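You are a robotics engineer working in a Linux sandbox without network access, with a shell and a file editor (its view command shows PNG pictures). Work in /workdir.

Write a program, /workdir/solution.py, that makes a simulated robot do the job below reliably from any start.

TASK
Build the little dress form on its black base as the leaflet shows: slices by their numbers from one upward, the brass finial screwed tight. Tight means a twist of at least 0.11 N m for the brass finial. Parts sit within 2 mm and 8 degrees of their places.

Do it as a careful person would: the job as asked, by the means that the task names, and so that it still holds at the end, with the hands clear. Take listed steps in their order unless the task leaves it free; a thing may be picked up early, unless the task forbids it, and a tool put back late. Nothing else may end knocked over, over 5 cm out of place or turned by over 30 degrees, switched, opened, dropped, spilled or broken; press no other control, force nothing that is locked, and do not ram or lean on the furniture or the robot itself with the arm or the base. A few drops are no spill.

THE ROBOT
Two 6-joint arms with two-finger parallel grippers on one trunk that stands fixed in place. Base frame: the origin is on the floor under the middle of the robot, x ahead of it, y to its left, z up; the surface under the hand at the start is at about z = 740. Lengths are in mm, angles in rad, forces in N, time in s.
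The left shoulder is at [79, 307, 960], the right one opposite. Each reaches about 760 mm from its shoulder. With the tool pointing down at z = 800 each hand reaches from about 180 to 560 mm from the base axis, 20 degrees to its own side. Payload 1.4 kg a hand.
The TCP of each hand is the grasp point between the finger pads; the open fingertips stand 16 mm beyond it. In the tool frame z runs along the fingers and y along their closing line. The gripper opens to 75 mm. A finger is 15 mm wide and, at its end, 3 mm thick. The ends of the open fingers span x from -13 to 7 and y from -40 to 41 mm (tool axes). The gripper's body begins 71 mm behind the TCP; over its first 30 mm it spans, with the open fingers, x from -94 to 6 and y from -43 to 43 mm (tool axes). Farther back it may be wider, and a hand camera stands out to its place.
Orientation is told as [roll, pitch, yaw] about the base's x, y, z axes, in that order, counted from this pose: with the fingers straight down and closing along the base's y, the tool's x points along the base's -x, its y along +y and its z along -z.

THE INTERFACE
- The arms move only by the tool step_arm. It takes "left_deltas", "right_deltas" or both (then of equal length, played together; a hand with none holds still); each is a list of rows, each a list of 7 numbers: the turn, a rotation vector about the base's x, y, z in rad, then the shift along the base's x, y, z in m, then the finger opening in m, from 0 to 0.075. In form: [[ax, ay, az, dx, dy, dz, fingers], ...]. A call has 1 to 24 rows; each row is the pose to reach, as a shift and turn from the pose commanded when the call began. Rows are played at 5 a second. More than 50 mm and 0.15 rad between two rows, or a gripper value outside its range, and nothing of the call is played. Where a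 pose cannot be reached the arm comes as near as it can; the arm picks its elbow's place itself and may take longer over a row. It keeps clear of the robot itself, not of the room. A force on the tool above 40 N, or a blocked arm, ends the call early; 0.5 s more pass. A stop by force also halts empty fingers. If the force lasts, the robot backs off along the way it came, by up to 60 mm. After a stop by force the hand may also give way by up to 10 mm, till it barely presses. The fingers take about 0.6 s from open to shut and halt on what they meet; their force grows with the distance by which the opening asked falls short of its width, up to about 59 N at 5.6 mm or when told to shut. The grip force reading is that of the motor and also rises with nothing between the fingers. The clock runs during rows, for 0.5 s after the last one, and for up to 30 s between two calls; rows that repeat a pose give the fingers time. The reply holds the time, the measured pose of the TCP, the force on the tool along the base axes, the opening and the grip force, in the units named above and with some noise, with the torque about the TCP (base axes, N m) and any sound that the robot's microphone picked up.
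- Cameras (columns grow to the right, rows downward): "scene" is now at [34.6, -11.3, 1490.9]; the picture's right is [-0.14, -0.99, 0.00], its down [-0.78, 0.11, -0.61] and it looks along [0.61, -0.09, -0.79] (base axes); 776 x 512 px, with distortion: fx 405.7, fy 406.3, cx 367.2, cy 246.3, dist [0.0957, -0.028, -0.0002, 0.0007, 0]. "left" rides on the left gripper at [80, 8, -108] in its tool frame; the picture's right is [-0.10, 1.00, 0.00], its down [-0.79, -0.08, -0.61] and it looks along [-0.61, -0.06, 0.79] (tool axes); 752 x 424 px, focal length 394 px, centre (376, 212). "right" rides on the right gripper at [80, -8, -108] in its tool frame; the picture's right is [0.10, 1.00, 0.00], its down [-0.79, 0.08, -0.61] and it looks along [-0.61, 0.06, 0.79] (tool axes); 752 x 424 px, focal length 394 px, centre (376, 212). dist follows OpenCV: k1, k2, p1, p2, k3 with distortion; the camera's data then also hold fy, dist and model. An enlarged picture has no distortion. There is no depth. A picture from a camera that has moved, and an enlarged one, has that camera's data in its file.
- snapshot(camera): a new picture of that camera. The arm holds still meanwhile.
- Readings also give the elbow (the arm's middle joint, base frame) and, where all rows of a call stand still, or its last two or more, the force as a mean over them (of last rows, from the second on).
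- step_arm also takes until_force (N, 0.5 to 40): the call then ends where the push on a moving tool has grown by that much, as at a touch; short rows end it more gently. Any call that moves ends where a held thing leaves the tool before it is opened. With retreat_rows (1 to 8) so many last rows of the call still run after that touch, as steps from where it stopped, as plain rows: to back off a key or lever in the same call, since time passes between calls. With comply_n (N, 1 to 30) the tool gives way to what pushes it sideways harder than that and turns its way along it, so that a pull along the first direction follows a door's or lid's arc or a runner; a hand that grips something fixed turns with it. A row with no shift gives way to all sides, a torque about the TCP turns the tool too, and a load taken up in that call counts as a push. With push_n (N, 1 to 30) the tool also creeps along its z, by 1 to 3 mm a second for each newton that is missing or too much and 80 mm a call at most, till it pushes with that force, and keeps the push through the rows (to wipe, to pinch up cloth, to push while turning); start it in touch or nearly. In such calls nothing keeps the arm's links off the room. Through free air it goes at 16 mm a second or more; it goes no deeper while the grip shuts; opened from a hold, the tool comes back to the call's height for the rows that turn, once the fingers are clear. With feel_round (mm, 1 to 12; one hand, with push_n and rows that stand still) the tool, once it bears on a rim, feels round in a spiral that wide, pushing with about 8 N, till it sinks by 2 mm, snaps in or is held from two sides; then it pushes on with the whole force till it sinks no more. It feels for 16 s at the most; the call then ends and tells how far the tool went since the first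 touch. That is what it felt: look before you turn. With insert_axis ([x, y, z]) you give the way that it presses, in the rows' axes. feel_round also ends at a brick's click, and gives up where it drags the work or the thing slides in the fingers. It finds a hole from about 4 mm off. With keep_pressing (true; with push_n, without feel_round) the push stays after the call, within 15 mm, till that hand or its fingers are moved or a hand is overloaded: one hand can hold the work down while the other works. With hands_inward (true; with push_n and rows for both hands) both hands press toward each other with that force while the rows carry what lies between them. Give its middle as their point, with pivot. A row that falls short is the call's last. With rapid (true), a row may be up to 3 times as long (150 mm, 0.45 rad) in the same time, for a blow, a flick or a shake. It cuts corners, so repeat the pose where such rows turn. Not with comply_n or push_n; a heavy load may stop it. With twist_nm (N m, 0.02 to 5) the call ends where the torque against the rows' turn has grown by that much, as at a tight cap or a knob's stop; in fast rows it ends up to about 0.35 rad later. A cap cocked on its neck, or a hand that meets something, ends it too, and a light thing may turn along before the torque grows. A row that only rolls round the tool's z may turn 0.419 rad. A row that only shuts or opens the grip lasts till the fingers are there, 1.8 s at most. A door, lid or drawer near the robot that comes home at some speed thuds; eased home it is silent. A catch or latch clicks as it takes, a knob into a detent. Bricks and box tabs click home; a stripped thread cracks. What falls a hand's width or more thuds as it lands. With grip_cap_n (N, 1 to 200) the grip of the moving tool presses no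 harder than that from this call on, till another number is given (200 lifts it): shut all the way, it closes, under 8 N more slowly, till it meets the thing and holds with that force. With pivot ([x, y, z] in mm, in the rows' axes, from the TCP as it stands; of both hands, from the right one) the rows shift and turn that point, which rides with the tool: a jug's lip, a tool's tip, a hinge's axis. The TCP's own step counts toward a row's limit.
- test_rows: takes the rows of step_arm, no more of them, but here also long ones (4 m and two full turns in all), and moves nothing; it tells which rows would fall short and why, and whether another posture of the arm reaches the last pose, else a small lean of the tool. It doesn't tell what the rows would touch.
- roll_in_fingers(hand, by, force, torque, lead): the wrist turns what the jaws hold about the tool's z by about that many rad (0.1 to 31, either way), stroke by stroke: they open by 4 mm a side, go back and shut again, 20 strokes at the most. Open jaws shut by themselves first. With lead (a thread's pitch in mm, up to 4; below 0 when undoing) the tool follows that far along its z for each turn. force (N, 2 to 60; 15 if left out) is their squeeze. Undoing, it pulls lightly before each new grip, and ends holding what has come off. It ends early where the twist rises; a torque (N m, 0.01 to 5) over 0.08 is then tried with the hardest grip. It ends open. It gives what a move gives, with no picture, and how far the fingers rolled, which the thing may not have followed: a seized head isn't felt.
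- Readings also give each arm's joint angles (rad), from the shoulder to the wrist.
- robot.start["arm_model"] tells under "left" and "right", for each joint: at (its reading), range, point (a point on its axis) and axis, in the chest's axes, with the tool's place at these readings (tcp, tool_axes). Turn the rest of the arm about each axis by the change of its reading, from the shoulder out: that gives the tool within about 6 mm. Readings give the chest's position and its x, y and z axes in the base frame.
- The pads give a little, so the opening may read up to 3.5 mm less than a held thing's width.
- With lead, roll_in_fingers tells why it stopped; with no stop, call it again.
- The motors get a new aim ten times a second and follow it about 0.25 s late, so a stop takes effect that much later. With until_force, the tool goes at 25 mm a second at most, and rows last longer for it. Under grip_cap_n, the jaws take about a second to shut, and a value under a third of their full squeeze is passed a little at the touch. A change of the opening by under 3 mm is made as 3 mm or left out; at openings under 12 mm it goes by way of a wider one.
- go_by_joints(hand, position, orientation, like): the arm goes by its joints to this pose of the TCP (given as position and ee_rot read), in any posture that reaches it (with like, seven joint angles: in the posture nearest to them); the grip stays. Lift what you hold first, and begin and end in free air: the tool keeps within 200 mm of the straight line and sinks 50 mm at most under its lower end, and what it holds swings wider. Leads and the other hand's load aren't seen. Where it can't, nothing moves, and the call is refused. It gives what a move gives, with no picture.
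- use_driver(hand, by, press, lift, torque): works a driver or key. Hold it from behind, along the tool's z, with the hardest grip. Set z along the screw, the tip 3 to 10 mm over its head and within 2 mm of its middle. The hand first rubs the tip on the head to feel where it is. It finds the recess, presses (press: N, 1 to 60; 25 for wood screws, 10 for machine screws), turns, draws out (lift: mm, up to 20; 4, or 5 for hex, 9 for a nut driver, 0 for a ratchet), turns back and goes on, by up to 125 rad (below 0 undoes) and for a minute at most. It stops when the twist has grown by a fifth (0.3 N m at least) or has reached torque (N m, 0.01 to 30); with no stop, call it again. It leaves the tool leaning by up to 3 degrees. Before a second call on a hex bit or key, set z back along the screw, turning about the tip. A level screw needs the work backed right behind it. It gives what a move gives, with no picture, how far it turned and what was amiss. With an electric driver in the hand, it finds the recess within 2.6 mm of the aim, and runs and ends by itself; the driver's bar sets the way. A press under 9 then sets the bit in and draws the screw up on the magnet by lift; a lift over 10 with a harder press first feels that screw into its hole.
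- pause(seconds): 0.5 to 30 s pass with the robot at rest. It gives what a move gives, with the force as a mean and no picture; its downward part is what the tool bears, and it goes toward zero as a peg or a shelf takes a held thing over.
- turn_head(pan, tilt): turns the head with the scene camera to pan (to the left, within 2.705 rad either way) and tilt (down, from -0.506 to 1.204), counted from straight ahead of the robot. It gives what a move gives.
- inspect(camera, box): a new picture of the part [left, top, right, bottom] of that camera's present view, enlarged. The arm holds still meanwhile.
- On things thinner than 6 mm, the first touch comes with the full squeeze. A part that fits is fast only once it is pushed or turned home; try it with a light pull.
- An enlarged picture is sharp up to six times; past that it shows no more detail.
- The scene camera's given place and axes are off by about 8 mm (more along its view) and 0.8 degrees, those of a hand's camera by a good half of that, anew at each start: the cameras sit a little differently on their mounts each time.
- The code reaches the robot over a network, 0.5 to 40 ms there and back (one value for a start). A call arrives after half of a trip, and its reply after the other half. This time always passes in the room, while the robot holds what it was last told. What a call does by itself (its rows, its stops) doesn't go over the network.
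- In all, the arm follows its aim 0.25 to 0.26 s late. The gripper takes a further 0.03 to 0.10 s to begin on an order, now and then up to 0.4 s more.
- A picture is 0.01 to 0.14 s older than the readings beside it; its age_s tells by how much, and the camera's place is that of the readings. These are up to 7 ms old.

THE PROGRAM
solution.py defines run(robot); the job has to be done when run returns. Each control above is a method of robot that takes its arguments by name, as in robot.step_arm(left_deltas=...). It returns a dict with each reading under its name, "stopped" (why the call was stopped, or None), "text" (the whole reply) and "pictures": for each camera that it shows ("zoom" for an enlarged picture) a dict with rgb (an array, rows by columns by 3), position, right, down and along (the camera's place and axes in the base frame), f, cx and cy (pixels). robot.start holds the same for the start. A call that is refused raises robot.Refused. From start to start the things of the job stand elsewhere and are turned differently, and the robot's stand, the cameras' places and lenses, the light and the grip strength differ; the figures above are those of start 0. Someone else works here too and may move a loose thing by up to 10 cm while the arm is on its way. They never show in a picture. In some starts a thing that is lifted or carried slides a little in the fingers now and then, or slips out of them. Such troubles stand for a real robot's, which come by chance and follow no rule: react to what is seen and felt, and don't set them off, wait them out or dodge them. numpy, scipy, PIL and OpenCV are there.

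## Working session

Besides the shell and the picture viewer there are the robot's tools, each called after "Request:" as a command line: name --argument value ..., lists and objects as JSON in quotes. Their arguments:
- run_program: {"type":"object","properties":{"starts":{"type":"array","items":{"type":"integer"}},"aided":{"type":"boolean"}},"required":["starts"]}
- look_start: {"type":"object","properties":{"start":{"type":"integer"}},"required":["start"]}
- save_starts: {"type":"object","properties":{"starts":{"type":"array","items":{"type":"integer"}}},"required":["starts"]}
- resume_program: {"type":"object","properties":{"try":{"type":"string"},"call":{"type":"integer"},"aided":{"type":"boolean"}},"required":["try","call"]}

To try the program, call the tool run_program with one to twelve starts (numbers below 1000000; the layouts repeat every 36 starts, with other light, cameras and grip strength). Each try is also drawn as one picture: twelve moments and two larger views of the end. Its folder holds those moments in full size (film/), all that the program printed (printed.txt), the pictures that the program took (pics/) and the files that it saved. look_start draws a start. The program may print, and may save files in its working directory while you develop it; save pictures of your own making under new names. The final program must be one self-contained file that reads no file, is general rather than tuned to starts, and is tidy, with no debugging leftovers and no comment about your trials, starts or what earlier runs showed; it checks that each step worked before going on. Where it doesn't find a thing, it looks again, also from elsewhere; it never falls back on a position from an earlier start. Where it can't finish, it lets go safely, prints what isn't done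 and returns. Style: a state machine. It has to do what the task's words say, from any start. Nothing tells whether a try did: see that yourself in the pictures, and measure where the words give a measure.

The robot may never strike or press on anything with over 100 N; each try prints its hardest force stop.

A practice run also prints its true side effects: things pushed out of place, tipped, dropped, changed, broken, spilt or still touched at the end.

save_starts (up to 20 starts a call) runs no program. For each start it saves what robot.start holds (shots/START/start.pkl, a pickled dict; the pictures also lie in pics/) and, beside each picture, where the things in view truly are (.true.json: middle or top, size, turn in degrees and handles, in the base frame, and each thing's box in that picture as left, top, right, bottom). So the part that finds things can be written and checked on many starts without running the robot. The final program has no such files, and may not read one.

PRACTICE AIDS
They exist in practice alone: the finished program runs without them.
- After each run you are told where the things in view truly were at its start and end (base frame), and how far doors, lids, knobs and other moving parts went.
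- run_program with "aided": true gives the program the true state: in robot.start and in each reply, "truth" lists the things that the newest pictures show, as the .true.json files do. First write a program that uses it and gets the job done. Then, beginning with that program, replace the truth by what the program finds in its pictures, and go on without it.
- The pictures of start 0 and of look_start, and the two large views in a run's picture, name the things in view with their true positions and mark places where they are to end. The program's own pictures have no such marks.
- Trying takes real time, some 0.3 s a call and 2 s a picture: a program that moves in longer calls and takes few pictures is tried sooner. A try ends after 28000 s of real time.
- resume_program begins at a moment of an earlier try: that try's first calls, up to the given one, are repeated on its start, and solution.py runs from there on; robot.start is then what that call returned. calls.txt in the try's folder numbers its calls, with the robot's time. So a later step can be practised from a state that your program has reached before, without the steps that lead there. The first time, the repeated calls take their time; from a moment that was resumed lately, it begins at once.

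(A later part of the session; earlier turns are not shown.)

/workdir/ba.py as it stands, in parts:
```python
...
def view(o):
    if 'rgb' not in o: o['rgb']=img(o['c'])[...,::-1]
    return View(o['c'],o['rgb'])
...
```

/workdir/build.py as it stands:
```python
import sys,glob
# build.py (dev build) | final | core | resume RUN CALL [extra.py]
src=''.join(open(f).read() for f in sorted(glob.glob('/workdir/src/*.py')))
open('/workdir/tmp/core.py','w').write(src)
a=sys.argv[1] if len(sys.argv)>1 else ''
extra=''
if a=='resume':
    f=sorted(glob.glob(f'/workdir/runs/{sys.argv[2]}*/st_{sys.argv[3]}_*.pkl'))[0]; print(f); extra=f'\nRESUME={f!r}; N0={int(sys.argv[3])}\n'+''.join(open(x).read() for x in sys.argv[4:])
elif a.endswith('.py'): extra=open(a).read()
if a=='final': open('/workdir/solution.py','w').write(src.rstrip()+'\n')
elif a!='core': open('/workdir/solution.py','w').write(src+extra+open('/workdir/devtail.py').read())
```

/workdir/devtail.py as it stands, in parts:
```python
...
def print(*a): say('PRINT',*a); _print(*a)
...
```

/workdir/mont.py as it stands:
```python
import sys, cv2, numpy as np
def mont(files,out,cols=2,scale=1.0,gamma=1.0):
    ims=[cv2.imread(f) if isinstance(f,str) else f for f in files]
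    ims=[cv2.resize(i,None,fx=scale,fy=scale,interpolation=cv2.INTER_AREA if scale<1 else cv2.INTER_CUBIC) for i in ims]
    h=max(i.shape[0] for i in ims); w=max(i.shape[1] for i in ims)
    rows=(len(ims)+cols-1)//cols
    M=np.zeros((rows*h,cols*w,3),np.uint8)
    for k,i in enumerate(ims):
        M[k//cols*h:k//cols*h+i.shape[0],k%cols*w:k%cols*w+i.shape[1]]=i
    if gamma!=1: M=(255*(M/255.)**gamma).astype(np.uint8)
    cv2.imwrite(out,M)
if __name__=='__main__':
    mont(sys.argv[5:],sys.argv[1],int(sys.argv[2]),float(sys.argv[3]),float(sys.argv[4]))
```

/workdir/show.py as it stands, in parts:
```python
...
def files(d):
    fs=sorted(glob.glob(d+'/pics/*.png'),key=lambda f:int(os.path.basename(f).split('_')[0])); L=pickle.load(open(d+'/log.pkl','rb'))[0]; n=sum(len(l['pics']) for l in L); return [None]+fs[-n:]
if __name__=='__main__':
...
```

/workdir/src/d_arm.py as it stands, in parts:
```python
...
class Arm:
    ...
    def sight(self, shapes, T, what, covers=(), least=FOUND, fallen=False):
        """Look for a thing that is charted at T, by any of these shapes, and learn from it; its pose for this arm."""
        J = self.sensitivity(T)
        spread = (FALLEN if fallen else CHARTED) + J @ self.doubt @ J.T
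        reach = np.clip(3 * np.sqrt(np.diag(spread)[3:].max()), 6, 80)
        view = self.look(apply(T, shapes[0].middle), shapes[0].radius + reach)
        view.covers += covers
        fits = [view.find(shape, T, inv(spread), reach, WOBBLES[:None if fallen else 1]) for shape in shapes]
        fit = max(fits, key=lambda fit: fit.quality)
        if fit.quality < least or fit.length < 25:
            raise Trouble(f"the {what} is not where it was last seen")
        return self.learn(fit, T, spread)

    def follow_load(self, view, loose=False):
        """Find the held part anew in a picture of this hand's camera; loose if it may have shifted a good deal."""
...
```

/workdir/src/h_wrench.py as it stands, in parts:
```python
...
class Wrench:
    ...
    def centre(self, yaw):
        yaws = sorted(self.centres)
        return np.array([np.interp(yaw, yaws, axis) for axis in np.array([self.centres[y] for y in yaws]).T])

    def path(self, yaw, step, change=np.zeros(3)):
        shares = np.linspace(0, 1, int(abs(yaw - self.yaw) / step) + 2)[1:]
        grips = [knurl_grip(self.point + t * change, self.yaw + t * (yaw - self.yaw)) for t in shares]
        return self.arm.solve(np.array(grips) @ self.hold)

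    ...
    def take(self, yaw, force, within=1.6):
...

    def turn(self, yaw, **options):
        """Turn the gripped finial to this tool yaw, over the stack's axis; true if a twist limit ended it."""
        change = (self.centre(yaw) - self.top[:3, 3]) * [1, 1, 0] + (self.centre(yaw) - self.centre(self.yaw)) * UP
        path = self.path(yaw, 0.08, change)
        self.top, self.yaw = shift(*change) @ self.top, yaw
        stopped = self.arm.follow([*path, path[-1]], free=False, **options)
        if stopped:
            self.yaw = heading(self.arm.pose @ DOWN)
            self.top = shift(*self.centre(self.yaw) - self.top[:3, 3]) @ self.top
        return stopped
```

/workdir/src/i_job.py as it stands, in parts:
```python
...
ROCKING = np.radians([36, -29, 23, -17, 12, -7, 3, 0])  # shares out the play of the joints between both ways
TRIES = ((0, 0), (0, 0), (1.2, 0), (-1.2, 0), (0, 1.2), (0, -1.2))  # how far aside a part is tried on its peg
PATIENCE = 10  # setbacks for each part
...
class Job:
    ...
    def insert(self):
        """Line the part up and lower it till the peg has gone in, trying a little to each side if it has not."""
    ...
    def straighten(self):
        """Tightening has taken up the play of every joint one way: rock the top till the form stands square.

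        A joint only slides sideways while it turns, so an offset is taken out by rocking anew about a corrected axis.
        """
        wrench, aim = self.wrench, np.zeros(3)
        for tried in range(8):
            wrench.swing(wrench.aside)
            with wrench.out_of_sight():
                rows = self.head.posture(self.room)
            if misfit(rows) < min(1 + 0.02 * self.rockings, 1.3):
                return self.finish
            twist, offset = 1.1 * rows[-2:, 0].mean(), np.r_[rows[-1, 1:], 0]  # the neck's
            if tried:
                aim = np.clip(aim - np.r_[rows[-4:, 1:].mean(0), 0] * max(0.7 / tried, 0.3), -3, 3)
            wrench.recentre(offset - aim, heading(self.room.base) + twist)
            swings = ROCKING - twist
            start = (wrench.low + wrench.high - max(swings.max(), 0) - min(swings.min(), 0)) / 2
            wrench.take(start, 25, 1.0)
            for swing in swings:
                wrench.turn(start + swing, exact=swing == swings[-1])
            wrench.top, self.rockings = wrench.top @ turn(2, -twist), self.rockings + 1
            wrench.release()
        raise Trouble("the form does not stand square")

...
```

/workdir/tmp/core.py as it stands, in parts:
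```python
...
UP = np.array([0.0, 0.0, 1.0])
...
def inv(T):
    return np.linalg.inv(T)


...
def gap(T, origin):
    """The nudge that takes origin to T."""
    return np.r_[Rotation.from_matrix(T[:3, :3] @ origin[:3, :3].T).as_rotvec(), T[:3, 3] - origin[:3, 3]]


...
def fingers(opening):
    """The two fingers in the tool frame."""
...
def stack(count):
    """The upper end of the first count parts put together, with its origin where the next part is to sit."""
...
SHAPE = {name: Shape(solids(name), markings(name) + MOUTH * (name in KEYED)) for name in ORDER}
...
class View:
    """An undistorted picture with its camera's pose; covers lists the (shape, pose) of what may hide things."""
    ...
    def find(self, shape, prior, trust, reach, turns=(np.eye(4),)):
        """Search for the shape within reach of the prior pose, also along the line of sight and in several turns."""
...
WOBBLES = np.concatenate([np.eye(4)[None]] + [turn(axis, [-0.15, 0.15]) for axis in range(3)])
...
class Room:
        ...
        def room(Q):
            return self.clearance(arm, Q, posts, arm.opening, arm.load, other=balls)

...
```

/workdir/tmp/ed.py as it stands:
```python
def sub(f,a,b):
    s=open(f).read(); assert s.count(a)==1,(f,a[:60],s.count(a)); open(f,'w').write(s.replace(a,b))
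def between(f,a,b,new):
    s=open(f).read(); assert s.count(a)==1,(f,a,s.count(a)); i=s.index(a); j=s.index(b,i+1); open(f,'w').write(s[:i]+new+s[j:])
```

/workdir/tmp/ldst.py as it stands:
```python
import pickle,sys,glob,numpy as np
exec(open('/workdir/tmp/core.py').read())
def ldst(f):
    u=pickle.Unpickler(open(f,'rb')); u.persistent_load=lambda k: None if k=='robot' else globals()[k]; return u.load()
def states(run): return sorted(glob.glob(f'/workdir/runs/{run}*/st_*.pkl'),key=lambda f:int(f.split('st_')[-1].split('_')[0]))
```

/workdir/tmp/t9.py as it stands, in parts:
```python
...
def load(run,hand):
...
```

```bash
cd /workdir && python3 - <<'E'
import sys; sys.path.insert(0,'tmp')
from ed import *
f='src/h_wrench.py'
sub(f,'''    def turn(self, yaw, **options):
        """Turn the gripped finial to this tool yaw, over the stack's axis; true if a twist limit ended it."""
        change = (self.centre(yaw) - self.top[:3, 3]) * [1, 1, 0] + (self.centre(yaw) - self.centre(self.yaw)) * UP
''','''    def turn(self, yaw, aside=0.0, **options):
        """Turn the gripped finial to this tool yaw, over the stack's axis or aside; true if a twist limit ended it."""
        change = self.centre(yaw) + aside - np.r_[self.top[:2, 3], self.centre(self.yaw)[2]]
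''')
f='src/i_job.py'
between(f,"            swings = ROCKING - twist\n","            wrench.top, self.rockings",'''            start = (wrench.low + wrench.high - ROCKING.max() - min(ROCKING.min(), twist)) / 2 + twist
            wrench.take(start, 25, 1.0)
            for swing in ROCKING:
                wrench.turn(start + swing - twist, WEDGING * abs(swing) * self.room.base[:3, 1], exact=swing == 0)
''')
sub(f,"TRIES = (","WEDGING = 2.6  # mm for each rad of twist by which the tapered pegs push the top backward\nTRIES = (")
E
grep -n "PRINT" runs/040_start*/dev.txt | grep -v "finial\|Built" | cut -c1-160; grep -n -B12 -A10 -m1 "no free way" runs/040_start6/dev.txt | cut -c1-170
```

```text
runs/040_start2/dev.txt:31:83|45|152 PRINT stem: the stem is not where it was last seen
runs/040_start2/dev.txt:201:551|248|728 PRINT slice 8: the slice 8 has left the fingers
runs/040_start2/dev.txt:270:738|324|1000 PRINT neck: the neck is not where it was last seen
runs/040_start5/dev.txt:47:133|62|238 PRINT stem: the stack is not where it was last seen
runs/040_start5/dev.txt:223:580|265|758 PRINT slice 8: the stack is not where it was last seen
runs/040_start5/dev.txt:230:586|269|761 PRINT slice 8: the stack is not where it was last seen
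runs/040_start6/dev.txt:15:46|31|112 PRINT foot: the foot is not where it was last seen
runs/040_start6/dev.txt:170:479|215|606 PRINT slice 5: it does not sit on its seat
runs/040_start6/dev.txt:250:711|307|873 PRINT slice 8: no free way for the right arm
runs/040_start6/dev.txt:253:711|307|873 PRINT slice 8: no free way for the right arm
runs/040_start7/dev.txt:33:93|51|165 PRINT stem: the stem is not where it was last seen
238-678|296|822  measure 80 69 65 84 [-0.8  0.3 -0.3] [ 0.2 -0.5 11.4] dv [ 0.2 -0.6 -0.1]
239-681|298|824  measure 83 83 down [-1.2 -0.4  2.9]
240-684|300|825  measure 81 71 down [-0.4  0.2  0.6]
241-687|301|828  released 69 [ 0.4 -0.5  0.3] [0.8 0.8 0.5] slice 7[ 490 -139  946] y-89 t0
242-688|301|835 == pick slice 8 left [-70.  34.] False 0.1 tilt 0 [508.   9.]
243-690|302|840  sight 89 l slice 8 [ 0.1  0.2 -0.2] [-2.  -2.1 -0.5]
244-692|303|842  sight 83 l slice 8 [ 0.1 -0.  -0. ] [1.3 1.5 0.3]
245-698|304|849  grip 20.2 21.5 0.79
246-700|305|850  inhand 84 88 [ 0.  -0.2  0.6] [-0.7 -0.1 -0.3]
247-700|305|850 -- put_down slice 8 left [-70.  34.] False 0.1 tilt 0 [510.  20.]
248-703|306|857  inhand 82 83 [ 0.3 -0.1  0.3] [-0.   0.2  0.1]
249-711|307|873 == pick slice 8 right [70. 40.] True 0.0 tilt 0 [510.  18.]
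250:711|307|873 PRINT slice 8: no free way for the right arm
251-711|307|873 -- recover
252-711|307|873 == pick slice 8 right [70. 40.] True 0.4 tilt 0 [510.  18.]
253-711|307|873 PRINT slice 8: no free way for the right arm
254-711|307|873 -- recover
255-711|307|873 == pick slice 8 right [70. 28.] True 0.6 tilt 0 [510.  18.]
256-714|308|912  sight 70 r slice 8 [-0.  -0.  -0.6] [ 0.6  0.9 -0.4]
257-716|309|913  sight 69 r slice 8 [-0.  -0.  -0.9] [ 2.2 -2.3 -0.3]
258-722|310|920  grip 20.2 21.5 0.67
259-724|311|922  inhand 67 67 [ 0.   0.1 -0.1] [-0.7  0.2 -0.1]
260-724|311|922 -- carry slice 8 right [70. 29.] True 0.0 tilt 0 [ 496. -154.]
```

```bash
cd /workdir && sed -n 1,377p src/e_plan.py
```

```text
# ---------------------------------------------------------------- grips, obstacles and ways

PITCHES = np.radians([14, 21, 28, 34, 40, 46, 50, 53, 56])
BACK_OFF = 80.0  # how far the hand stands back along its fingers before and after a grip
TRUNK = np.array([[-300.0, -470.0, 760.0], [165.0, 470.0, 900.0]])
TIPS = np.array([[-6.4, 0, 16], [6, 0, 16]])  # the corners of the fingers' ends
FINGER_BALLS = np.array([[0, 1, 11, 7], [-2, 3, -2, 10], [-16, 3, -8, 9], [-6, 7, -22, 15], [-30, 5, -24, 13],
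                         [-8, 13, -48, 19], [-42, 12, -48, 20], [-74, 12, -56, 20]], float)
HAND_BALLS = np.array([[-16, -24, -84, 27], [-16, 24, -84, 27], [-72, -24, -84, 27], [-72, 24, -84, 27],
                       [-44, 0, -118, 38], [-44, 0, -166, 48], [22, 0, -108, 14], [52, 0, -112, 12]], float)
WRIST_BALLS = np.array([[48, 0, 0, 40], [72, 0, 0, 40]], float)
FOREARM_BALLS = np.array([[245, 0, 60, 52], [185, 0, 60, 45], [125, 0, 60, 45], [65, 0, 55, 50], [0, 0, 0, 58]], float)
GIRTH = {"foot": (7.0, 54.0), "stem": (8.5, 35.0), "hem": (7.0, 58.0), "neck": (9.5, 30.0), "disc": (4.2, 32.0),
         "finial": (9.5, 21.8), "shoulder": (5.0, 38.0)}  # how high a part is taken across its body, and how wide it is


@dataclass
class Grip:
    pose: np.ndarray  # of the TCP in the part's frame
    width: float
    opening: float
    cost: float


@dataclass
class Move:
    cost: float
    arm: Arm
    grip: Grip
    goal: np.ndarray  # where the part is to be let go
    final: bool  # whether that is its seat


NO_MOVE = Move(np.inf, None, None, None, False)


def pinch(point, yaw, pitch, depth):
    """The tool pose whose fingertips cover a point and reach depth below it."""
    T = tool(yaw, pitch)
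    ahead = min(depth * (1 / np.tan(pitch) - np.tan(pitch)) / 2, 5.0)
    corner = np.array(point) - [ahead * np.cos(yaw), ahead * np.sin(yaw), depth]
    return shift(*corner - apply(T, [6, 0, 16])) @ T


def grips(name):
    """Keyed parts are taken by the peg, face to face or slanted face to far corner; round ones by their wall."""
    spare = 11.0 if name == "stem" else 18.0
    if name == "finial":
        holds = [(-0.5, yaw, 21.8, pitch) for yaw in (0, np.pi) for pitch in (-0.42, -0.22, 0.0, 0.22, 0.45, 0.7)]
        holds += [(4.15, yaw, 26.3, pitch) for yaw in (-np.pi / 2, np.pi / 2) for pitch in np.linspace(0.1, 0.8, 6)]
        return [Grip(inv(LYING) @ shift(x, 0, 10.9) @ tool(yaw, pitch) @ shift(z=-10.5), width, width + spare,
                     2 * (pitch + 0.25) ** 2) for x, yaw, width, pitch in holds]
    if name in ("neck", "disc"):
        height, depth, width = (10.0, 6.0, 30.0) if name == "neck" else (5.0, 4.0, 32.0)
        holds = [((0, 0, height), yaw, depth, width, 0.0) for yaw in np.radians(np.arange(0, 360, 15))]
    else:
        height, slant = HEIGHT[name] + 5.0, np.radians(20.5)
        holds = [((0, 0, height), yaw, 3.8, 12.0, 0.6) for yaw in (0, np.pi)]
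        holds += [((-1.4 * side, 2.2, height), yaw - side * slant, 3.8, 21.5, 0.0)
                  for side in (-1, 1) for yaw in (-np.pi / 2, np.pi / 2)]
    return [Grip(pinch(point, yaw, pitch, depth), width, width + spare, cost + 10 * (pitch - 0.66) ** 2)
            for point, yaw, depth, width, cost in holds for pitch in PITCHES]


def body_grips(name, T):
    """The grips across its body that take a fallen part at T from above; the jaws slope half as much as the part."""
    shape, found = SHAPE[name], []
    height, width = GIRTH.get(name, (7.0, np.ptp(shape.points[:, 1]) - 1))
    rolls, offsets = (np.arange(24) * np.pi / 12, [0]) if name in TURNED else ((0, np.pi), (-14, 0, 14))
    for roll, x, angle in itertools.product(rolls, offsets, np.radians(np.arange(0, 360, 6))):
        at = T @ shift(x, shape.middle[1], height) @ turn(2, roll) @ turn(1, angle)
        if at[2, 2] < -0.45 and abs(at[2, 1]) < 0.6:
            cost, opening = 0.8 + 3 * abs(at[2, 1]) + abs(x) / 30, min(width + 16, 75)
            at = nudge(at, np.r_[np.cross(UP, at[:3, 1]) * at[2, 1] / 2, 0, 0, 0]) @ shift(z=-11)
            if apply(at, TIPS)[:, 2].min() - abs(at[2, 1]) * (opening / 2 + 3) > TABLE + 1.5:
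                found.append(Grip(inv(T) @ at, width, opening, cost))
    return found


def held_take(arm):
    """The grip that an arm has already, as a take: (arm, grips, their costs)."""
    return arm, [Grip(inv(arm.load[1]), arm.width, arm.width + 14, 0.0)], np.zeros(1)


def part_balls(name, T):
    """Balls of (x, y, z, radius) that cover a part."""
    shape = SHAPE[name]
    half = np.ptp(shape.points, axis=0) / 2
    radius = max(half[1], half[2]) + 2
    reach = max(half[0] - half[1], 0)
    return np.array([[*apply(T, shape.middle + [x, 0, 0]), radius] for x in ({-reach, 0, reach})])


def hand_balls(hand, opening, tips):
    """Balls that cover the fingers, with or without their tips, the gripper and its camera."""
    jaws = [(FINGER_BALLS[0 if tips else 3:] + [0, opening / 2, 0, 0]) * [1, side, 1, 1] for side in (1, -1)]
    return np.concatenate(jaws + [HAND_BALLS, [[84, -8 * SIDE[hand], -113, 20]]])


def arm_balls(arm, Q, opening, load=None, tips=True):
    """Balls that cover the forearm, the hand and its load: their centres for each row of joint angles, and radii."""
    frames = arm.frames(np.atleast_2d(Q))
    groups = [(hand_balls(arm.hand, opening, tips), frames[6]), (WRIST_BALLS, frames[4]), (FOREARM_BALLS, frames[2])]
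    groups += [(part_balls(*load), frames[6])] if load else []
    centres = [balls[:, :3] @ frame[:, :3, :3].swapaxes(1, 2) + frame[:, None, :3, 3] for balls, frame in groups]
    return np.concatenate(centres, 1), np.concatenate([balls[:, 3] for balls, _ in groups])


def twin_balls(arm):
    return arm_balls(arm.twin, arm.twin.q, arm.twin.opening, arm.twin.load)


def strain(arm, poses):
    """A rough cost of tool poses that bring an arm near the ends of its joints' ranges."""
    return 4 * np.maximum(0.5 - slack(joints(arm.hand, poses)), 0)


def in_camera(arm, Q, point):
    """A point in the frame of the hand's camera, for each row of joint angles."""
    cameras = arm.model(Q) @ arm.mount
    return ((point - cameras[:, :3, 3])[:, None] @ cameras[:, :3, :3])[:, 0]


def part_posts(name, T):
    """Upright cylinders of (x, y, radius, top) that cover a part."""
    shape = SHAPE[name]
    top = apply(T, shape.points)[:, 2].max()
    if lean(T) > 0.1:
        return [[*apply(T, shape.middle)[:2], shape.radius, top]]
    half = np.ptp(shape.points, axis=0) / 2
    reach = max(half[0] - half[1], 0)
    posts = [[*apply(T, shape.middle + [x, 0, 0])[:2], half[1] + 1, T[2, 3] + HEIGHT[name]] for x in {-reach, 0, reach}]
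    return posts + [[T[0, 3], T[1, 3], 4.0 if name == "neck" else 13.0, top]]


class Room:
    """What stands where, and the room that this leaves to the arms."""

    def __init__(self):
        self.base = None
        self.loose = {}  # poses of the parts that lie on the table
        self.built = 0  # how many parts of ORDER stand, the base among them
        self.fixtures = np.zeros((0, 4))
        self.spots = np.zeros((0, 2))  # places on the table top that are far enough from its edges
        self.failed = []  # the grips that came to nothing, as (part, hand, grip)

    def seat(self, name):
        return self.base @ shift(z=SEAT[name])

    def things(self, without=()):
        stacked = [(name, self.seat(name)) for name in ORDER[:self.built]]
        return [(name, T) for name, T in stacked + list(self.loose.items()) if name not in without]

    def covers(self, without=()):
        return [(SHAPE[name], T) for name, T in self.things(without)]

    def posts(self, without=()):
        return np.concatenate([self.fixtures] + [part_posts(name, T) for name, T in self.things(without)])

    @staticmethod
    def clearance(arm, Q, posts, opening, load=None, tips=True, other=None):
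        """The least distance from the arm and its load to anything, for each row of joint angles."""
        centres, radii = arm_balls(arm, Q, opening, load, tips)
        aside = np.hypot(centres[..., :1] - posts[:, 0], centres[..., 1:2] - posts[:, 1]) - posts[:, 2]
        above = centres[..., 2:] - posts[:, 3]
        things = np.hypot(np.maximum(aside, 0), np.maximum(above, 0)).min(-1)
        own = apply(inv(arm.stand(arm.errors)), centres)
        trunk = norm(np.maximum(np.maximum(TRUNK[0] - own, own - TRUNK[1]), 0))
        column = np.hypot(norm(own[..., :2] - shoulder(arm.hand)[:2]), np.maximum(own[..., 2] - 980, 0)) - 90
        nearest = np.minimum(np.minimum(things, centres[..., 2] - TABLE), np.minimum(trunk, column))
        if other is not None:
            nearest = np.minimum(nearest, (norm(centres[:, :, None] - other[0].reshape(-1, 3))
                                           - np.tile(other[1], len(other[0])) - 25).min(-1))
        return np.nan_to_num((nearest - radii).min(-1), nan=-99.0)

    def route(self, arm, goal):
        """Joint waypoints from where the arm is to the goal, by way of up to two free poses."""
        posts, start, balls = self.posts(), arm.q, twin_balls(arm)

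        def room(Q):
            return self.clearance(arm, Q, posts, arm.opening, arm.load, other=balls)

        def leg(a, b):
            return np.linspace(a, b, int((abs(b - a) * [1.5, 1.5, 1.2, 1, 1, 1]).max() / 0.05) + 2)

        def clear(a, b):
            Q = leg(a, b)
            away = np.minimum(norm(Q - start), norm(Q - goal))
            return (room(Q) > np.minimum(ends + 60 * away, wanted)).all()

        ends = min(room([start, goal]).min() - 2, 20)
        random = np.random.default_rng(0)
        pool = np.concatenate([(start + (goal - start) * random.random((600, 1)) + random.normal(0, spread, (600, 6)))
                               for spread in (0.15, 0.3, 0.5)])
        pool = pool[slack(pool) > 0.08]
        pool = pool[(arm.model(pool)[:, 2, 2] < 0.1) & (room(pool) > 30)]
        pool = pool[np.argsort(norm(pool - start) + norm(pool - goal))]
        for wanted in (28, 14):
            stops = [] if clear(start, goal) else None
            firsts, lasts = [], []
            for q in pool[:0 if stops == [] else 400]:
                first, last = clear(start, q), clear(q, goal)
                if first and last:
                    stops = [q]
                    break
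                firsts += [q] * int(first)
                lasts += [q] * int(last)
            if stops is None:
                stops = next(([a, b] for a in firsts[:15] for b in lasts[:15] if clear(a, b)), None)
            if stops is not None:
                corners = [start] + stops + [goal]
                return np.concatenate([leg(a, b)[::-2][::-1] for a, b in zip(corners, corners[1:])])
        raise Trouble(f"no free way for the {arm.hand} arm")

    def grip_costs(self, arm, T, options, posts, back=BACK_OFF, rise=35.0):
        """For each grip, how awkward it is to take or leave a part at T; infinite where it cannot be done."""
        at = T @ np.array([grip.pose for grip in options])
        Q = arm.solve(np.stack([at, at @ shift(z=-back / 2), at @ shift(z=-back), shift(z=rise) @ at], 1))
        spare = np.minimum(slack(Q).min(1), slack(Q[:, 0]) - 0.02)
        costs = np.full(len(options), np.inf)
        for i in np.nonzero(spare > 0.06)[0]:
            room = self.clearance(arm, Q[i], posts, options[i].opening, tips=False).min()
            if room > 0:
                costs[i] = options[i].cost + 4 * max(0.3 - spare[i], 0) + max(22 - room, 0) / 12 + max(6 - room, 0)
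        return costs

    def seat_costs(self, arm, name, options):
        """For each grip, how awkward it is to seat the part, and the seat turned as suits that grip best."""
        posts, seat = self.posts([name]), self.seat(name)
        seats = seat @ turn(2, np.radians(np.arange(0, 360, 15) if name in ROUND else [0]))
        costs = np.array([self.grip_costs(arm, T, options, posts, 40, 42) for T in seats])
        if name == "finial":  # its first turn is made in the same grip
            costs = np.max([np.roll(costs, k, 0) for k in range(5)], 0)
        return costs.min(0), seats[costs.argmin(0)]

    def watch_post(self, watcher, arm, T):
        """Joint angles at which the idle arm sees a seat across the line of sight of the tool that works at T."""
        grid = np.meshgrid([240, 300, 360, 420], [120, 200, 280, 360, 440], [-0.5, -0.25, 0, 0.25, 0.5])
        x, y, askew = (axis.ravel() for axis in grid)
        spots = np.c_[x, -SIDE[watcher.hand] * y, np.full(len(x), max(T[2, 3] + 10, 890))]
        ray = T[:3, 3] - [0, 0, 25] - spots
        Q = watcher.solve(shift(*spots.T) @ tool(np.arctan2(ray[:, 1], ray[:, 0]) + askew,
                                                1.1 + np.arctan2(ray[:, 2], norm(ray[:, :2]))))
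        Q = np.concatenate([Q, [watcher.q]])
        ray = T[:3, 3] - [0, 0, 25] - (watcher.model(Q) @ watcher.mount)[:, :3, 3]
        local = unit(in_camera(watcher, Q, T[:3, 3] - [0, 0, 25]))
        framed = (abs(local[:, 0]) < 0.56) & (local[:, 1] < -0.05) & (local[:, 1] > -0.33) & (local[:, 2] > 0)
        balls = arm_balls(arm, arm.solve(np.array([T, T @ shift(z=-40), shift(z=40) @ T])), 40)
        room = self.clearance(watcher, Q, self.posts(), watcher.opening, other=balls)
        across = abs(np.sin(np.arctan2(ray[:, 1], ray[:, 0]) - heading(T @ DOWN)))
        costs = (4 * (1 - across) + abs(norm(ray) - 400) / 200 + np.maximum(70 - room, 0) / 30 + abs(local[:, 0])
                 + 3 * abs(ray[:, 2]) / norm(ray) + 0.8 * (norm(Q - watcher.q) > 0))
        costs = np.where(framed & (slack(Q) > 0.1) & (room > 15), costs, np.inf)
        if not np.isfinite(costs).any():
            raise Trouble("no place from which to watch the seat")
        return Q[costs.argmin()]

    def lookout(self, arm, point, side):
        """Joint angles at which the hand's camera looks down at a point, from about this bearing off the shoulder."""
        away, bearing, height, askew = (axis.ravel() for axis in np.meshgrid(
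            [120, 200, 280, 360, 440], np.arange(-1.2, 1.3, 0.15), [930, 980, 1040, 1100], [-0.3, 0, 0.3]))
        towards = point - shoulder(arm.hand)
        yaw = np.arctan2(towards[1], towards[0]) + bearing
        pitch = np.maximum(np.arctan2(away + 60, height + 110 - point[2]) - 0.45, 0)
        Q = arm.solve(shift(point[0] - away * np.cos(yaw), point[1] - away * np.sin(yaw), height) @ tool(yaw + askew, pitch))
        local = in_camera(arm, Q, point)
        room = self.clearance(arm, Q, self.posts(), arm.opening, other=twin_balls(arm))
        slope = local[:, :2] / local[:, 2:]
        costs = abs(bearing - side) + norm(local) / 200 + 2 * norm(slope - [0, -0.2])
        return Q[np.where((slack(Q) > 0.2) & (room > 70), costs, np.inf).argmin()]

    def showing(self, arm):
        """Joint angles that turn the underside of the held part towards the other hand's camera."""
        camera = arm.twin.pose @ arm.twin.mount
        Q = np.random.default_rng(0).uniform([-0.5, -0.5, 0.8, -1.3, 0.4, -1.8], [1.3, 1.0, 2.4, 1.3, 2.7, 1.8], (60000, 6))
        part = inv(camera) @ chain(arm.hand, Q)[-1] @ arm.load[1]
        ray = unit(part[:, :3, 3])
        costs = (6 * (1 - (ray * part[:, :3, 2]).sum(1)) + abs(norm(part[:, :3, 3]) - 300) / 200 + norm(Q - arm.q) / 2)
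        index = np.nonzero((abs(ray[:, 0]) < 0.55) & (ray[:, 1] < -0.05) & (ray[:, 1] > -0.35) & (ray[:, 2] > 0))[0]
        index = index[np.argsort(costs[index])[:200]]
        room = self.clearance(arm, Q[index], self.posts(), arm.opening, arm.load, other=twin_balls(arm))
        return Q[index[(room > 45).argmax()]]

    def places(self, name, T, origin):
        """Free places for a part that lies as at T, turned all round, and how cramped or far from origin each is."""
        posts, yaws = self.posts([name]), np.radians(np.arange(0, 360, 15))
        room = (norm(self.spots[:, None] - posts[:, :2]) - posts[:, 2]).min(1) - SHAPE[name].radius
        spots, room = self.spots[room > 10], room[room > 10]
        costs = np.maximum(50 - room, 0) / 40 + norm(spots - origin[:2]) / 600
        return (shift(spots[:, :1], spots[:, 1:]) @ turn(2, yaws) @ T).reshape(-1, 4, 4), np.repeat(costs, len(yaws))

    def takes(self, name, arms, options):
        """For each arm: the arm, the grips and what it costs to take the part from where it lies in each of them."""
        def failures(arm, grip):
            return sum(failed[:2] == (name, arm.hand) and norm(gap(failed[2].pose, grip.pose)[:3]) < 0.13
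                       for failed in self.failed)

        return [(arm, options, self.grip_costs(arm, self.loose[name], options, self.posts([name]))
                 + [0.4 * failures(arm, grip) for grip in options]) for arm in arms]

    def direct_move(self, name, takes):
        """The best of the takes that carries the part straight to its seat."""
        moves = []
        for arm, options, taking in takes:
            seating, seats = self.seat_costs(arm, name, options)
            i = (taking + seating).argmin()
            moves.append(Move(taking[i] + seating[i], arm, options[i], seats[i], True))
        return min(moves, key=lambda move: move.cost)

    def staging_move(self, name, takes, arms, origin):
        """The best of the takes that puts the part down where a second grip can carry it to its seat."""
        posts, (places, extra) = self.posts([name]), self.places(name, resting(name), origin)

        def shortlist(choices):
            picked = {}
            ranked = sorted((cost, a, i) for a, choice in enumerate(choices) for i, cost in enumerate(choice[2]))
            for cost, a, i in ranked:
                if np.isfinite(cost) and len(picked) < 8:
                    picked.setdefault((a, i // 3), (cost, choices[a][0], choices[a][1][i]))
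            return list(picked.values())

        def guess(choices):
            return np.min([cost + strain(arm, places @ grip.pose) for cost, arm, grip in choices], 0)

        firsts = shortlist(takes)
        seconds = shortlist([(arm, grips(name), self.seat_costs(arm, name, grips(name))[0]) for arm in arms])
        best = NO_MOVE
        if not (firsts and seconds and len(places)):
            return best
        guesses = extra + guess(firsts) + guess(seconds)
        for tried, k in enumerate(np.argsort(guesses)[:600]):
            if best.arm and (tried > 60 or guesses[k] > best.cost):
                break
            first = [cost + self.grip_costs(arm, places[k], [grip], posts)[0] for cost, arm, grip in firsts]
            second = min(cost + self.grip_costs(arm, places[k], [grip], posts)[0] for cost, arm, grip in seconds)
            if min(first) + second + extra[k] < best.cost:
                best = Move(min(first) + second + extra[k], *firsts[np.argmin(first)][1:], places[k], False)
        return best

    def righting_move(self, name, takes, origin):
        """The best of the takes that lets a fallen part go as near to its resting pose as the hand can turn it."""
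        posts, choices, best = self.posts([name]), [], NO_MOVE
        for arm, options, costs in takes:
            for i in np.nonzero(np.isfinite(costs))[0]:
                balls = hand_balls(arm.hand, options[i].opening, False)
                for pitch in np.radians(np.arange(-72, 73, 3)):
                    T = grounded(name, tool(0, pitch) @ inv(options[i].pose))
                    at, askew = T @ options[i].pose, abs(lean(T) - lean(resting(name)))
                    room = min((apply(at, balls[:, :3])[:, 2] - balls[:, 3]).min(), apply(at, TIPS)[:, 2].min() + 3)
                    if room > TABLE + 3:
                        choices.append((costs[i] + 4 * askew ** 2 + askew, arm, options[i], T))
        for cost, arm, grip, T in sorted(choices, key=lambda choice: choice[0])[:60]:
            places, extra = self.places(name, T, origin)
            for k in np.argsort(extra + strain(arm, places @ grip.pose))[:12]:
                total = cost + extra[k] + self.grip_costs(arm, places[k], [grip], posts)[0]
                if total < best.cost:
                    best = Move(total, arm, grip, places[k], False)
        return best

    def plan(self, name, arms, holder=None, stage=False):
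        """How to move a part that lies about, or that the holder has in its hand; with stage, only to the table."""
        T = holder.held if holder else self.loose[name]
        fallen, move = not holder and not rests(name, T), NO_MOVE
        options = grips(name) + (body_grips(name, T) if fallen else [])
        takes = [held_take(holder)] if holder else self.takes(name, arms, options)
        if not (fallen or stage):
            move = self.direct_move(name, takes)
        if not fallen and move.cost > (5 if holder else 3):
            staging = self.staging_move(name, takes, arms, T[:3, 3])
            move = staging if staging.cost + 1 < move.cost else move
        if not np.isfinite(move.cost):
            move = self.righting_move(name, takes, T[:3, 3])
        if not np.isfinite(move.cost):
            raise Trouble("there is no way to move it")
        return move
```

```bash
cd /workdir && sed -n '42,56p;218,240p' runs/040_start5/dev.txt | cut -c1-150; python3 show.py 040_start5 62 265 269 2>&1 | tail -2
```

```text
127|59|223  inhand 83 83 [ 0.2 -0.1  0.4] [ 0.6 -0.5  0.2]
127|59|223 -- carry stem right [70. 41.] True 0.0 tilt 0 [497. -94.]
131|60|238  sight 43 l stack [0.3 0.6 0.5] [-6.7  2.5 -4.6]
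132|61|238  inhand 69 70 [-0.3 -0.  -0.2] [ 0.  -0.1 -0.1]
133|62|238  x sight 26
133|62|238 PRINT stem: the stack is not where it was last seen
133|62|238 -- recover
135|63|240  inhand 71 71 [ 0. -0. -0.] [ 0.1  0.1 -0. ]
135|63|240 -- carry stem right [70. 41.] True 0.0 tilt 0 [497. -94.]
137|64|242  sight 43 l stack [-0.1  0.1  0.9] [-1.6  0.6 -0.4]
138|65|242  inhand 69 69 [-0.  -0.   0.1] [ 0. -0.  0.]
139|66|242  sight 58 r stack [-0.5 -0.2 -0.2] [ 1.1 -0.6  0.9]
142|68|244  measure 70 56 64 69 [-0.2  0.2 -0. ] [-2.5 -3.2 22.5] dv [-0.  -0.3 -0.3]
145|70|245  measure 69 66 56 59 [-0.4  0.8 -0. ] [-2.3 -2.8 10.2] dv [-0.3 -0.7 -0.2]
149|72|248  measure 69 60 57 60 [0.2 0.7 0.1] [-0.5  0.1 12. ] dv [-0.4 -0.6 -0.2]
576|262|754  inhand 64 64 [-0.   0.1  0.2] [-0.2 -0.5  0.1]
576|262|754 -- carry slice 8 right [110.  41.] True 0.0 tilt 0 [497. -94.]
578|263|758  sight 53 l stack [0.1 0.  1.5] [ 0.7  0.1 -0.3]
579|264|758  inhand 60 60 [-0.5 -0.1 -0.3] [-0.  -0.3 -0.1]
580|265|758  x sight 19
580|265|758 PRINT slice 8: the stack is not where it was last seen
580|265|758 -- recover
582|266|760  inhand 62 62 [-0.   0.1  0.8] [ 0.  -0.1  0. ]
582|266|760 -- carry slice 8 right [110.  41.] True 0.0 tilt 0 [497. -94.]
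584|267|761  sight 52 l stack [0.1 0.  1.4] [ 0.6  0.1 -0.2]
585|268|761  inhand 61 61 [ 0.  -0.  -0.4] [-0.   0.1 -0. ]
586|269|761  x sight 21
586|269|761 PRINT slice 8: the stack is not where it was last seen
586|269|761 -- recover
588|270|763  inhand 63 62 [ 0.   0.1 -0. ] [-0.   0.2 -0.1]
588|270|763 -- stage
588|270|763 -- put_down slice 8 right [110.  41.] False 0.3 tilt 0 [ 360. -160.]
590|271|768  inhand 63 62 [ 0.1 -0.1 -0. ] [ 0.1 -0.2  0.2]
596|272|775 == pick slice 8 right [110.  28.] True 0.6 tilt 0 [ 359. -160.]
598|273|777  sight 73 r slice 8 [-0.3  0.6 -0.2] [-2.9 -0.2 -1.7]
600|274|778  sight 63 r slice 8 [ 0.  -0.  -0.2] [1.3 2.2 0.4]
605|275|784  grip 20.2 21.5 0.62
607|276|786  inhand 63 62 [-0.1 -0.  -0. ] [ 0.3 -0.1  0.1]
```

View /workdir/tmp/m1.png

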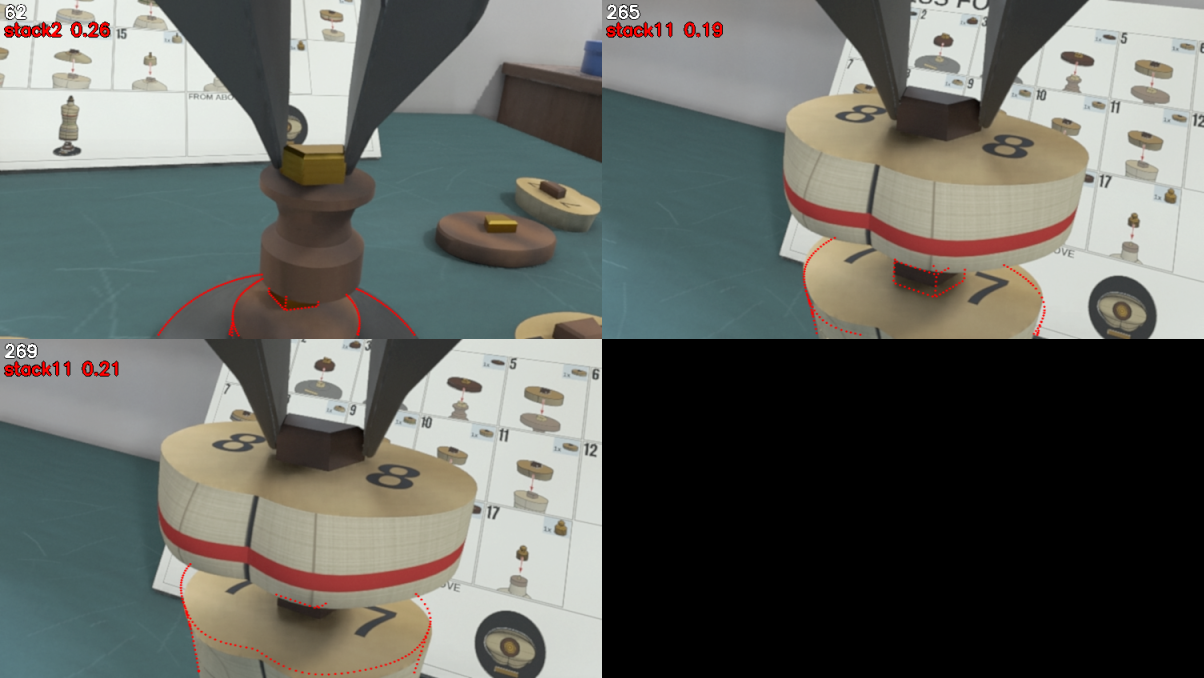

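```bash
cd /workdir && python3 build.py core && cd tmp && cat > t18.py <<'E'
import sys; sys.path.insert(0,'/workdir')
from ldst import *
from show import files
np.set_printoptions(precision=1,suppress=True,linewidth=220)
d='/workdir/runs/040_start5'; L,F=pickle.load(open(d+'/log.pkl','rb')); fs=files(d)
for f in F:
    if f['pic'] in (62,265,269):
        prior,trust,reach=f['args'][:3]
        v=View(dict(rgb=cv2.imread(fs[f['pic']])[...,::-1].copy(),f=f['f'],cx=f['c'][0]+.5,cy=f['c'][1]+.5),f['camera'])
        v.covers=[(SHAPE.get(n) or fingers(f['width']),T) for n,T in f['covers']]
        s=stack(int(f['name'][5:])); print(f['pic'],'reach',reach,np.sqrt(np.diag(inv(trust)))*[57,57,57,1,1,1])
        for k in (1,4,9):
            r=v.find(s,prior,trust/k,reach*k**.5); e=gap(r.pose,prior); print('  ',k,'%.2f'%r.quality,'%.0f'%r.length,np.degrees(e[:3]),e[3:])
        r=v.find(s,prior,trust/4,reach*2,WOBBLES[:1]@turn(2,[-.1,0,.1])); e=gap(r.pose,prior); print('   t','%.2f'%r.quality,'%.0f'%r.length,np.degrees(e[:3]),e[3:])
E
python3 t18.py
```

```text
62 reach 6.474373523884959 [0.5 0.5 1.8 2.1 2.2 1.1]
   1 0.26 192 [ 0.1 -0.3  0.1] [3.9 1.3 2. ]
   4 0.63 193 [-0.2 -1.3  0.1] [2.9 1.6 2.9]
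   9 0.63 193 [-0.2 -1.4  0.2] [2.9 1.6 2.9]
   t 0.63 193 [-0.2 -1.3  0.1] [2.9 1.6 2.9]
265 reach 6.0 [0.4 0.4 1.7 1.7 1.6 1.1]
   1 0.19 169 [ 0.  -0.1 -0.1] [ 3.4 -2.   1.1]
   4 0.71 154 [-0.3 -0.3 -0.1] [ 4.4 -1.   3.2]
   9 0.72 153 [-0.4 -0.3 -0.2] [ 4.3 -1.1  3.3]
   t 0.71 154 [-0.3 -0.3 -0.1] [ 4.4 -1.   3.2]
269 reach 6.0 [0.4 0.4 1.7 1.7 1.6 1.1]
   1 0.21 169 [-0.   0.1  0.5] [-4.1 -0.1 -1.6]
   4 0.57 151 [ 0.   0.3 -0.8] [-4.7 -1.1 -4.2]
   9 0.65 154 [-0.5  0.9 -0.4] [-4.4 -1.  -4.7]
   t 0.57 151 [ 0.   0.3 -0.8] [-4.7 -1.1 -4.2]
```

```bash
cd /workdir && python3 - <<'E'
import sys; sys.path.insert(0,'tmp')
from ed import *
f='src/d_arm.py'
sub(f,'''        fit = max(fits, key=lambda fit: fit.quality)
        if fit.quality < least or fit.length < 25:''','''        fit = max(fits, key=lambda fit: fit.quality)
        if fit.quality < 0.5 and reach < 15:
            wider = view.find(shapes[0], T, inv(8 * spread), 2.5 * reach)
            if wider.quality > max(fit.quality + 0.12, 0.45):
                fit, spread = wider, 8 * spread
        if fit.quality < least or fit.length < 25:''')
E
python3 build.py; awk 'length>120 {print FILENAME": "FNR": "length}' src/*.py; cat src/f_gauge.py; sed -n 1,30p src/a_geometry.py
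```

```text
src/b_shapes.py: 119: 132
src/b_shapes.py: 126: 122
src/d_arm.py: 153: 122
src/e_plan.py: 265: 125
src/e_plan.py: 275: 124
src/g_survey.py: 4: 125
src/g_survey.py: 162: 122
src/g_survey.py: 167: 122
src/g_survey.py: 190: 123
src/h_wrench.py: 29: 121
src/i_job.py: 17: 122
src/i_job.py: 69: 122
src/i_job.py: 185: 129
src/i_job.py: 268: 121
src/i_job.py: 283: 140
# ---------------------------------------------------------------- measuring a held part against the stack

ALIGNING = np.array([18, 18, 15, 1, 1, 0.35])  # how much each error counts when a part is lined up with its peg


class Gauge:
    """Tracks the held part against the top of the stack, with the holder's camera and, from the side, the watcher's."""

    def __init__(self, arm, watcher, shape, top, side_top, twist):
        self.arm, self.watcher, self.shape = arm, watcher, shape
        self.top, self.side_top = top, side_top  # the seat as each of the two arms knows it
        self.twist, self.spread, self.below = twist, np.eye(3) * 1.5 ** 2, None

    @property
    def goal(self):
        return self.top @ self.twist

    @property
    def error(self):
        """The nudge that takes the seat to the held part."""
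        return gap(self.arm.held, self.goal)

    def fuse(self, place, scatter):
        surprise = place - self.top[:3, 3]
        excess = max(1.0, surprise @ inv(self.spread + scatter) @ surprise / 16)
        gain = self.spread @ inv(self.spread + scatter * excess)
        self.top = shift(*gain @ surprise) @ self.top
        self.spread = self.spread - gain @ self.spread

    def measure(self, apart=True):
        """The error, measured anew; the stack's height is only taken while the part is apart from it."""
        arm, part = self.arm, SHAPE[self.arm.load[0]]
        self.spread = self.spread + np.eye(3) * 0.8 ** 2
        middle, radius = (arm.held[:3, 3] + self.top[:3, 3]) / 2, max(part.radius + 4, 34)
        view = arm.look(middle, radius)
        arm.follow_load(view)
        if apart:
            fit = view.find(self.shape, self.top, weights([0.008, 0.008, 0.02], 1.5), 3)
            self.fuse(fit.pose[:3, 3], view.scatter(fit))
        side = self.watcher.look(middle, radius)
        across = shift(*self.side_top[:3, 3] - self.top[:3, 3])
        side.covers += [(shape, across @ T) for shape, T in view.covers]
        if apart:
            self.below = side.find(self.shape, self.side_top, weights([0.008, 0.008, 0.02], 1.0), 3)
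        below = self.below
        side.covers.append((self.shape, below.pose))
        above = side.find(part, shift(*below.pose[:3, 3] - self.top[:3, 3]) @ arm.held, weights(0.015, 2.0), 5)
        self.fuse(arm.held[:3, 3] - above.pose[:3, 3] + below.pose[:3, 3], side.scatter(above) + side.scatter(below))
        return self.error

    def hover(self, height, aside=(0, 0)):
        self.arm.glide(shift(*aside, height) @ self.goal @ inv(self.arm.load[1]), 10, True)

    def align(self, height, aside, floor=-np.inf):
        """Bring the held part to this height over its seat and this far aside; false if it is found below the floor."""
        target = np.r_[0, 0, 0, aside, height]
        self.hover(height + 1, aside)
        for tried in range(6):
            error = self.measure()
            if error[5] < floor or norm((error - target) * ALIGNING) < 0.75 + 0.08 * tried:
                break
            self.arm.settle(shift(*target[3:]) @ self.goal, 0.64, self.arm.load[1], ALIGNING, 5)
        return error[5] >= floor

    def sink(self, height, aside=(0, 0)):
        """Lower the held part towards this height; returns the height that it gets to."""
        self.arm.glide(shift(*np.r_[aside, height] - self.error[3:]) @ self.arm.pose, 3, True, False)
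        return self.measure(apart=False)[5]

    def released(self, name):
        """What each camera that sees the released part makes of it: the nudge from its seat to it."""
        shape = SHAPE[name]
        for arm, top in ((self.arm, self.top), (self.watcher, self.below.pose if self.below else self.side_top)):
            goal = top @ self.twist
            fit = arm.look(apply(goal, shape.middle), shape.radius + 14).find(shape, goal, weights(0.04, [2, 2, 4]), 12)
            if fit.quality > 0.35:
                yield gap(fit.pose, goal)


"""Build the dress form: survey the table, stack the parts in the leaflet's order, screw on the finial.

Lengths are in mm and angles in rad; a pose is a 4 x 4 matrix. A part's own frame has its origin at the
bottom of its axis, x along its long side and -y towards its front.
"""
import itertools
from contextlib import contextmanager, suppress
from dataclasses import dataclass

import cv2
import numpy as np
from scipy import ndimage
from scipy.spatial import ConvexHull
from scipy.spatial.transform import Rotation

TABLE = 740.0
UP = np.array([0.0, 0.0, 1.0])


class Trouble(Exception):
    """A step did not work; the state machine decides what to do about it."""


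# ---------------------------------------------------------------- geometry

def turn(axis, angle):
    """Poses that turn about the coordinate axis 0, 1 or 2."""
    angle = np.asarray(angle, float)
    T = np.zeros(angle.shape + (4, 4))
    i, j = (axis + 1) % 3, (axis + 2) % 3
```

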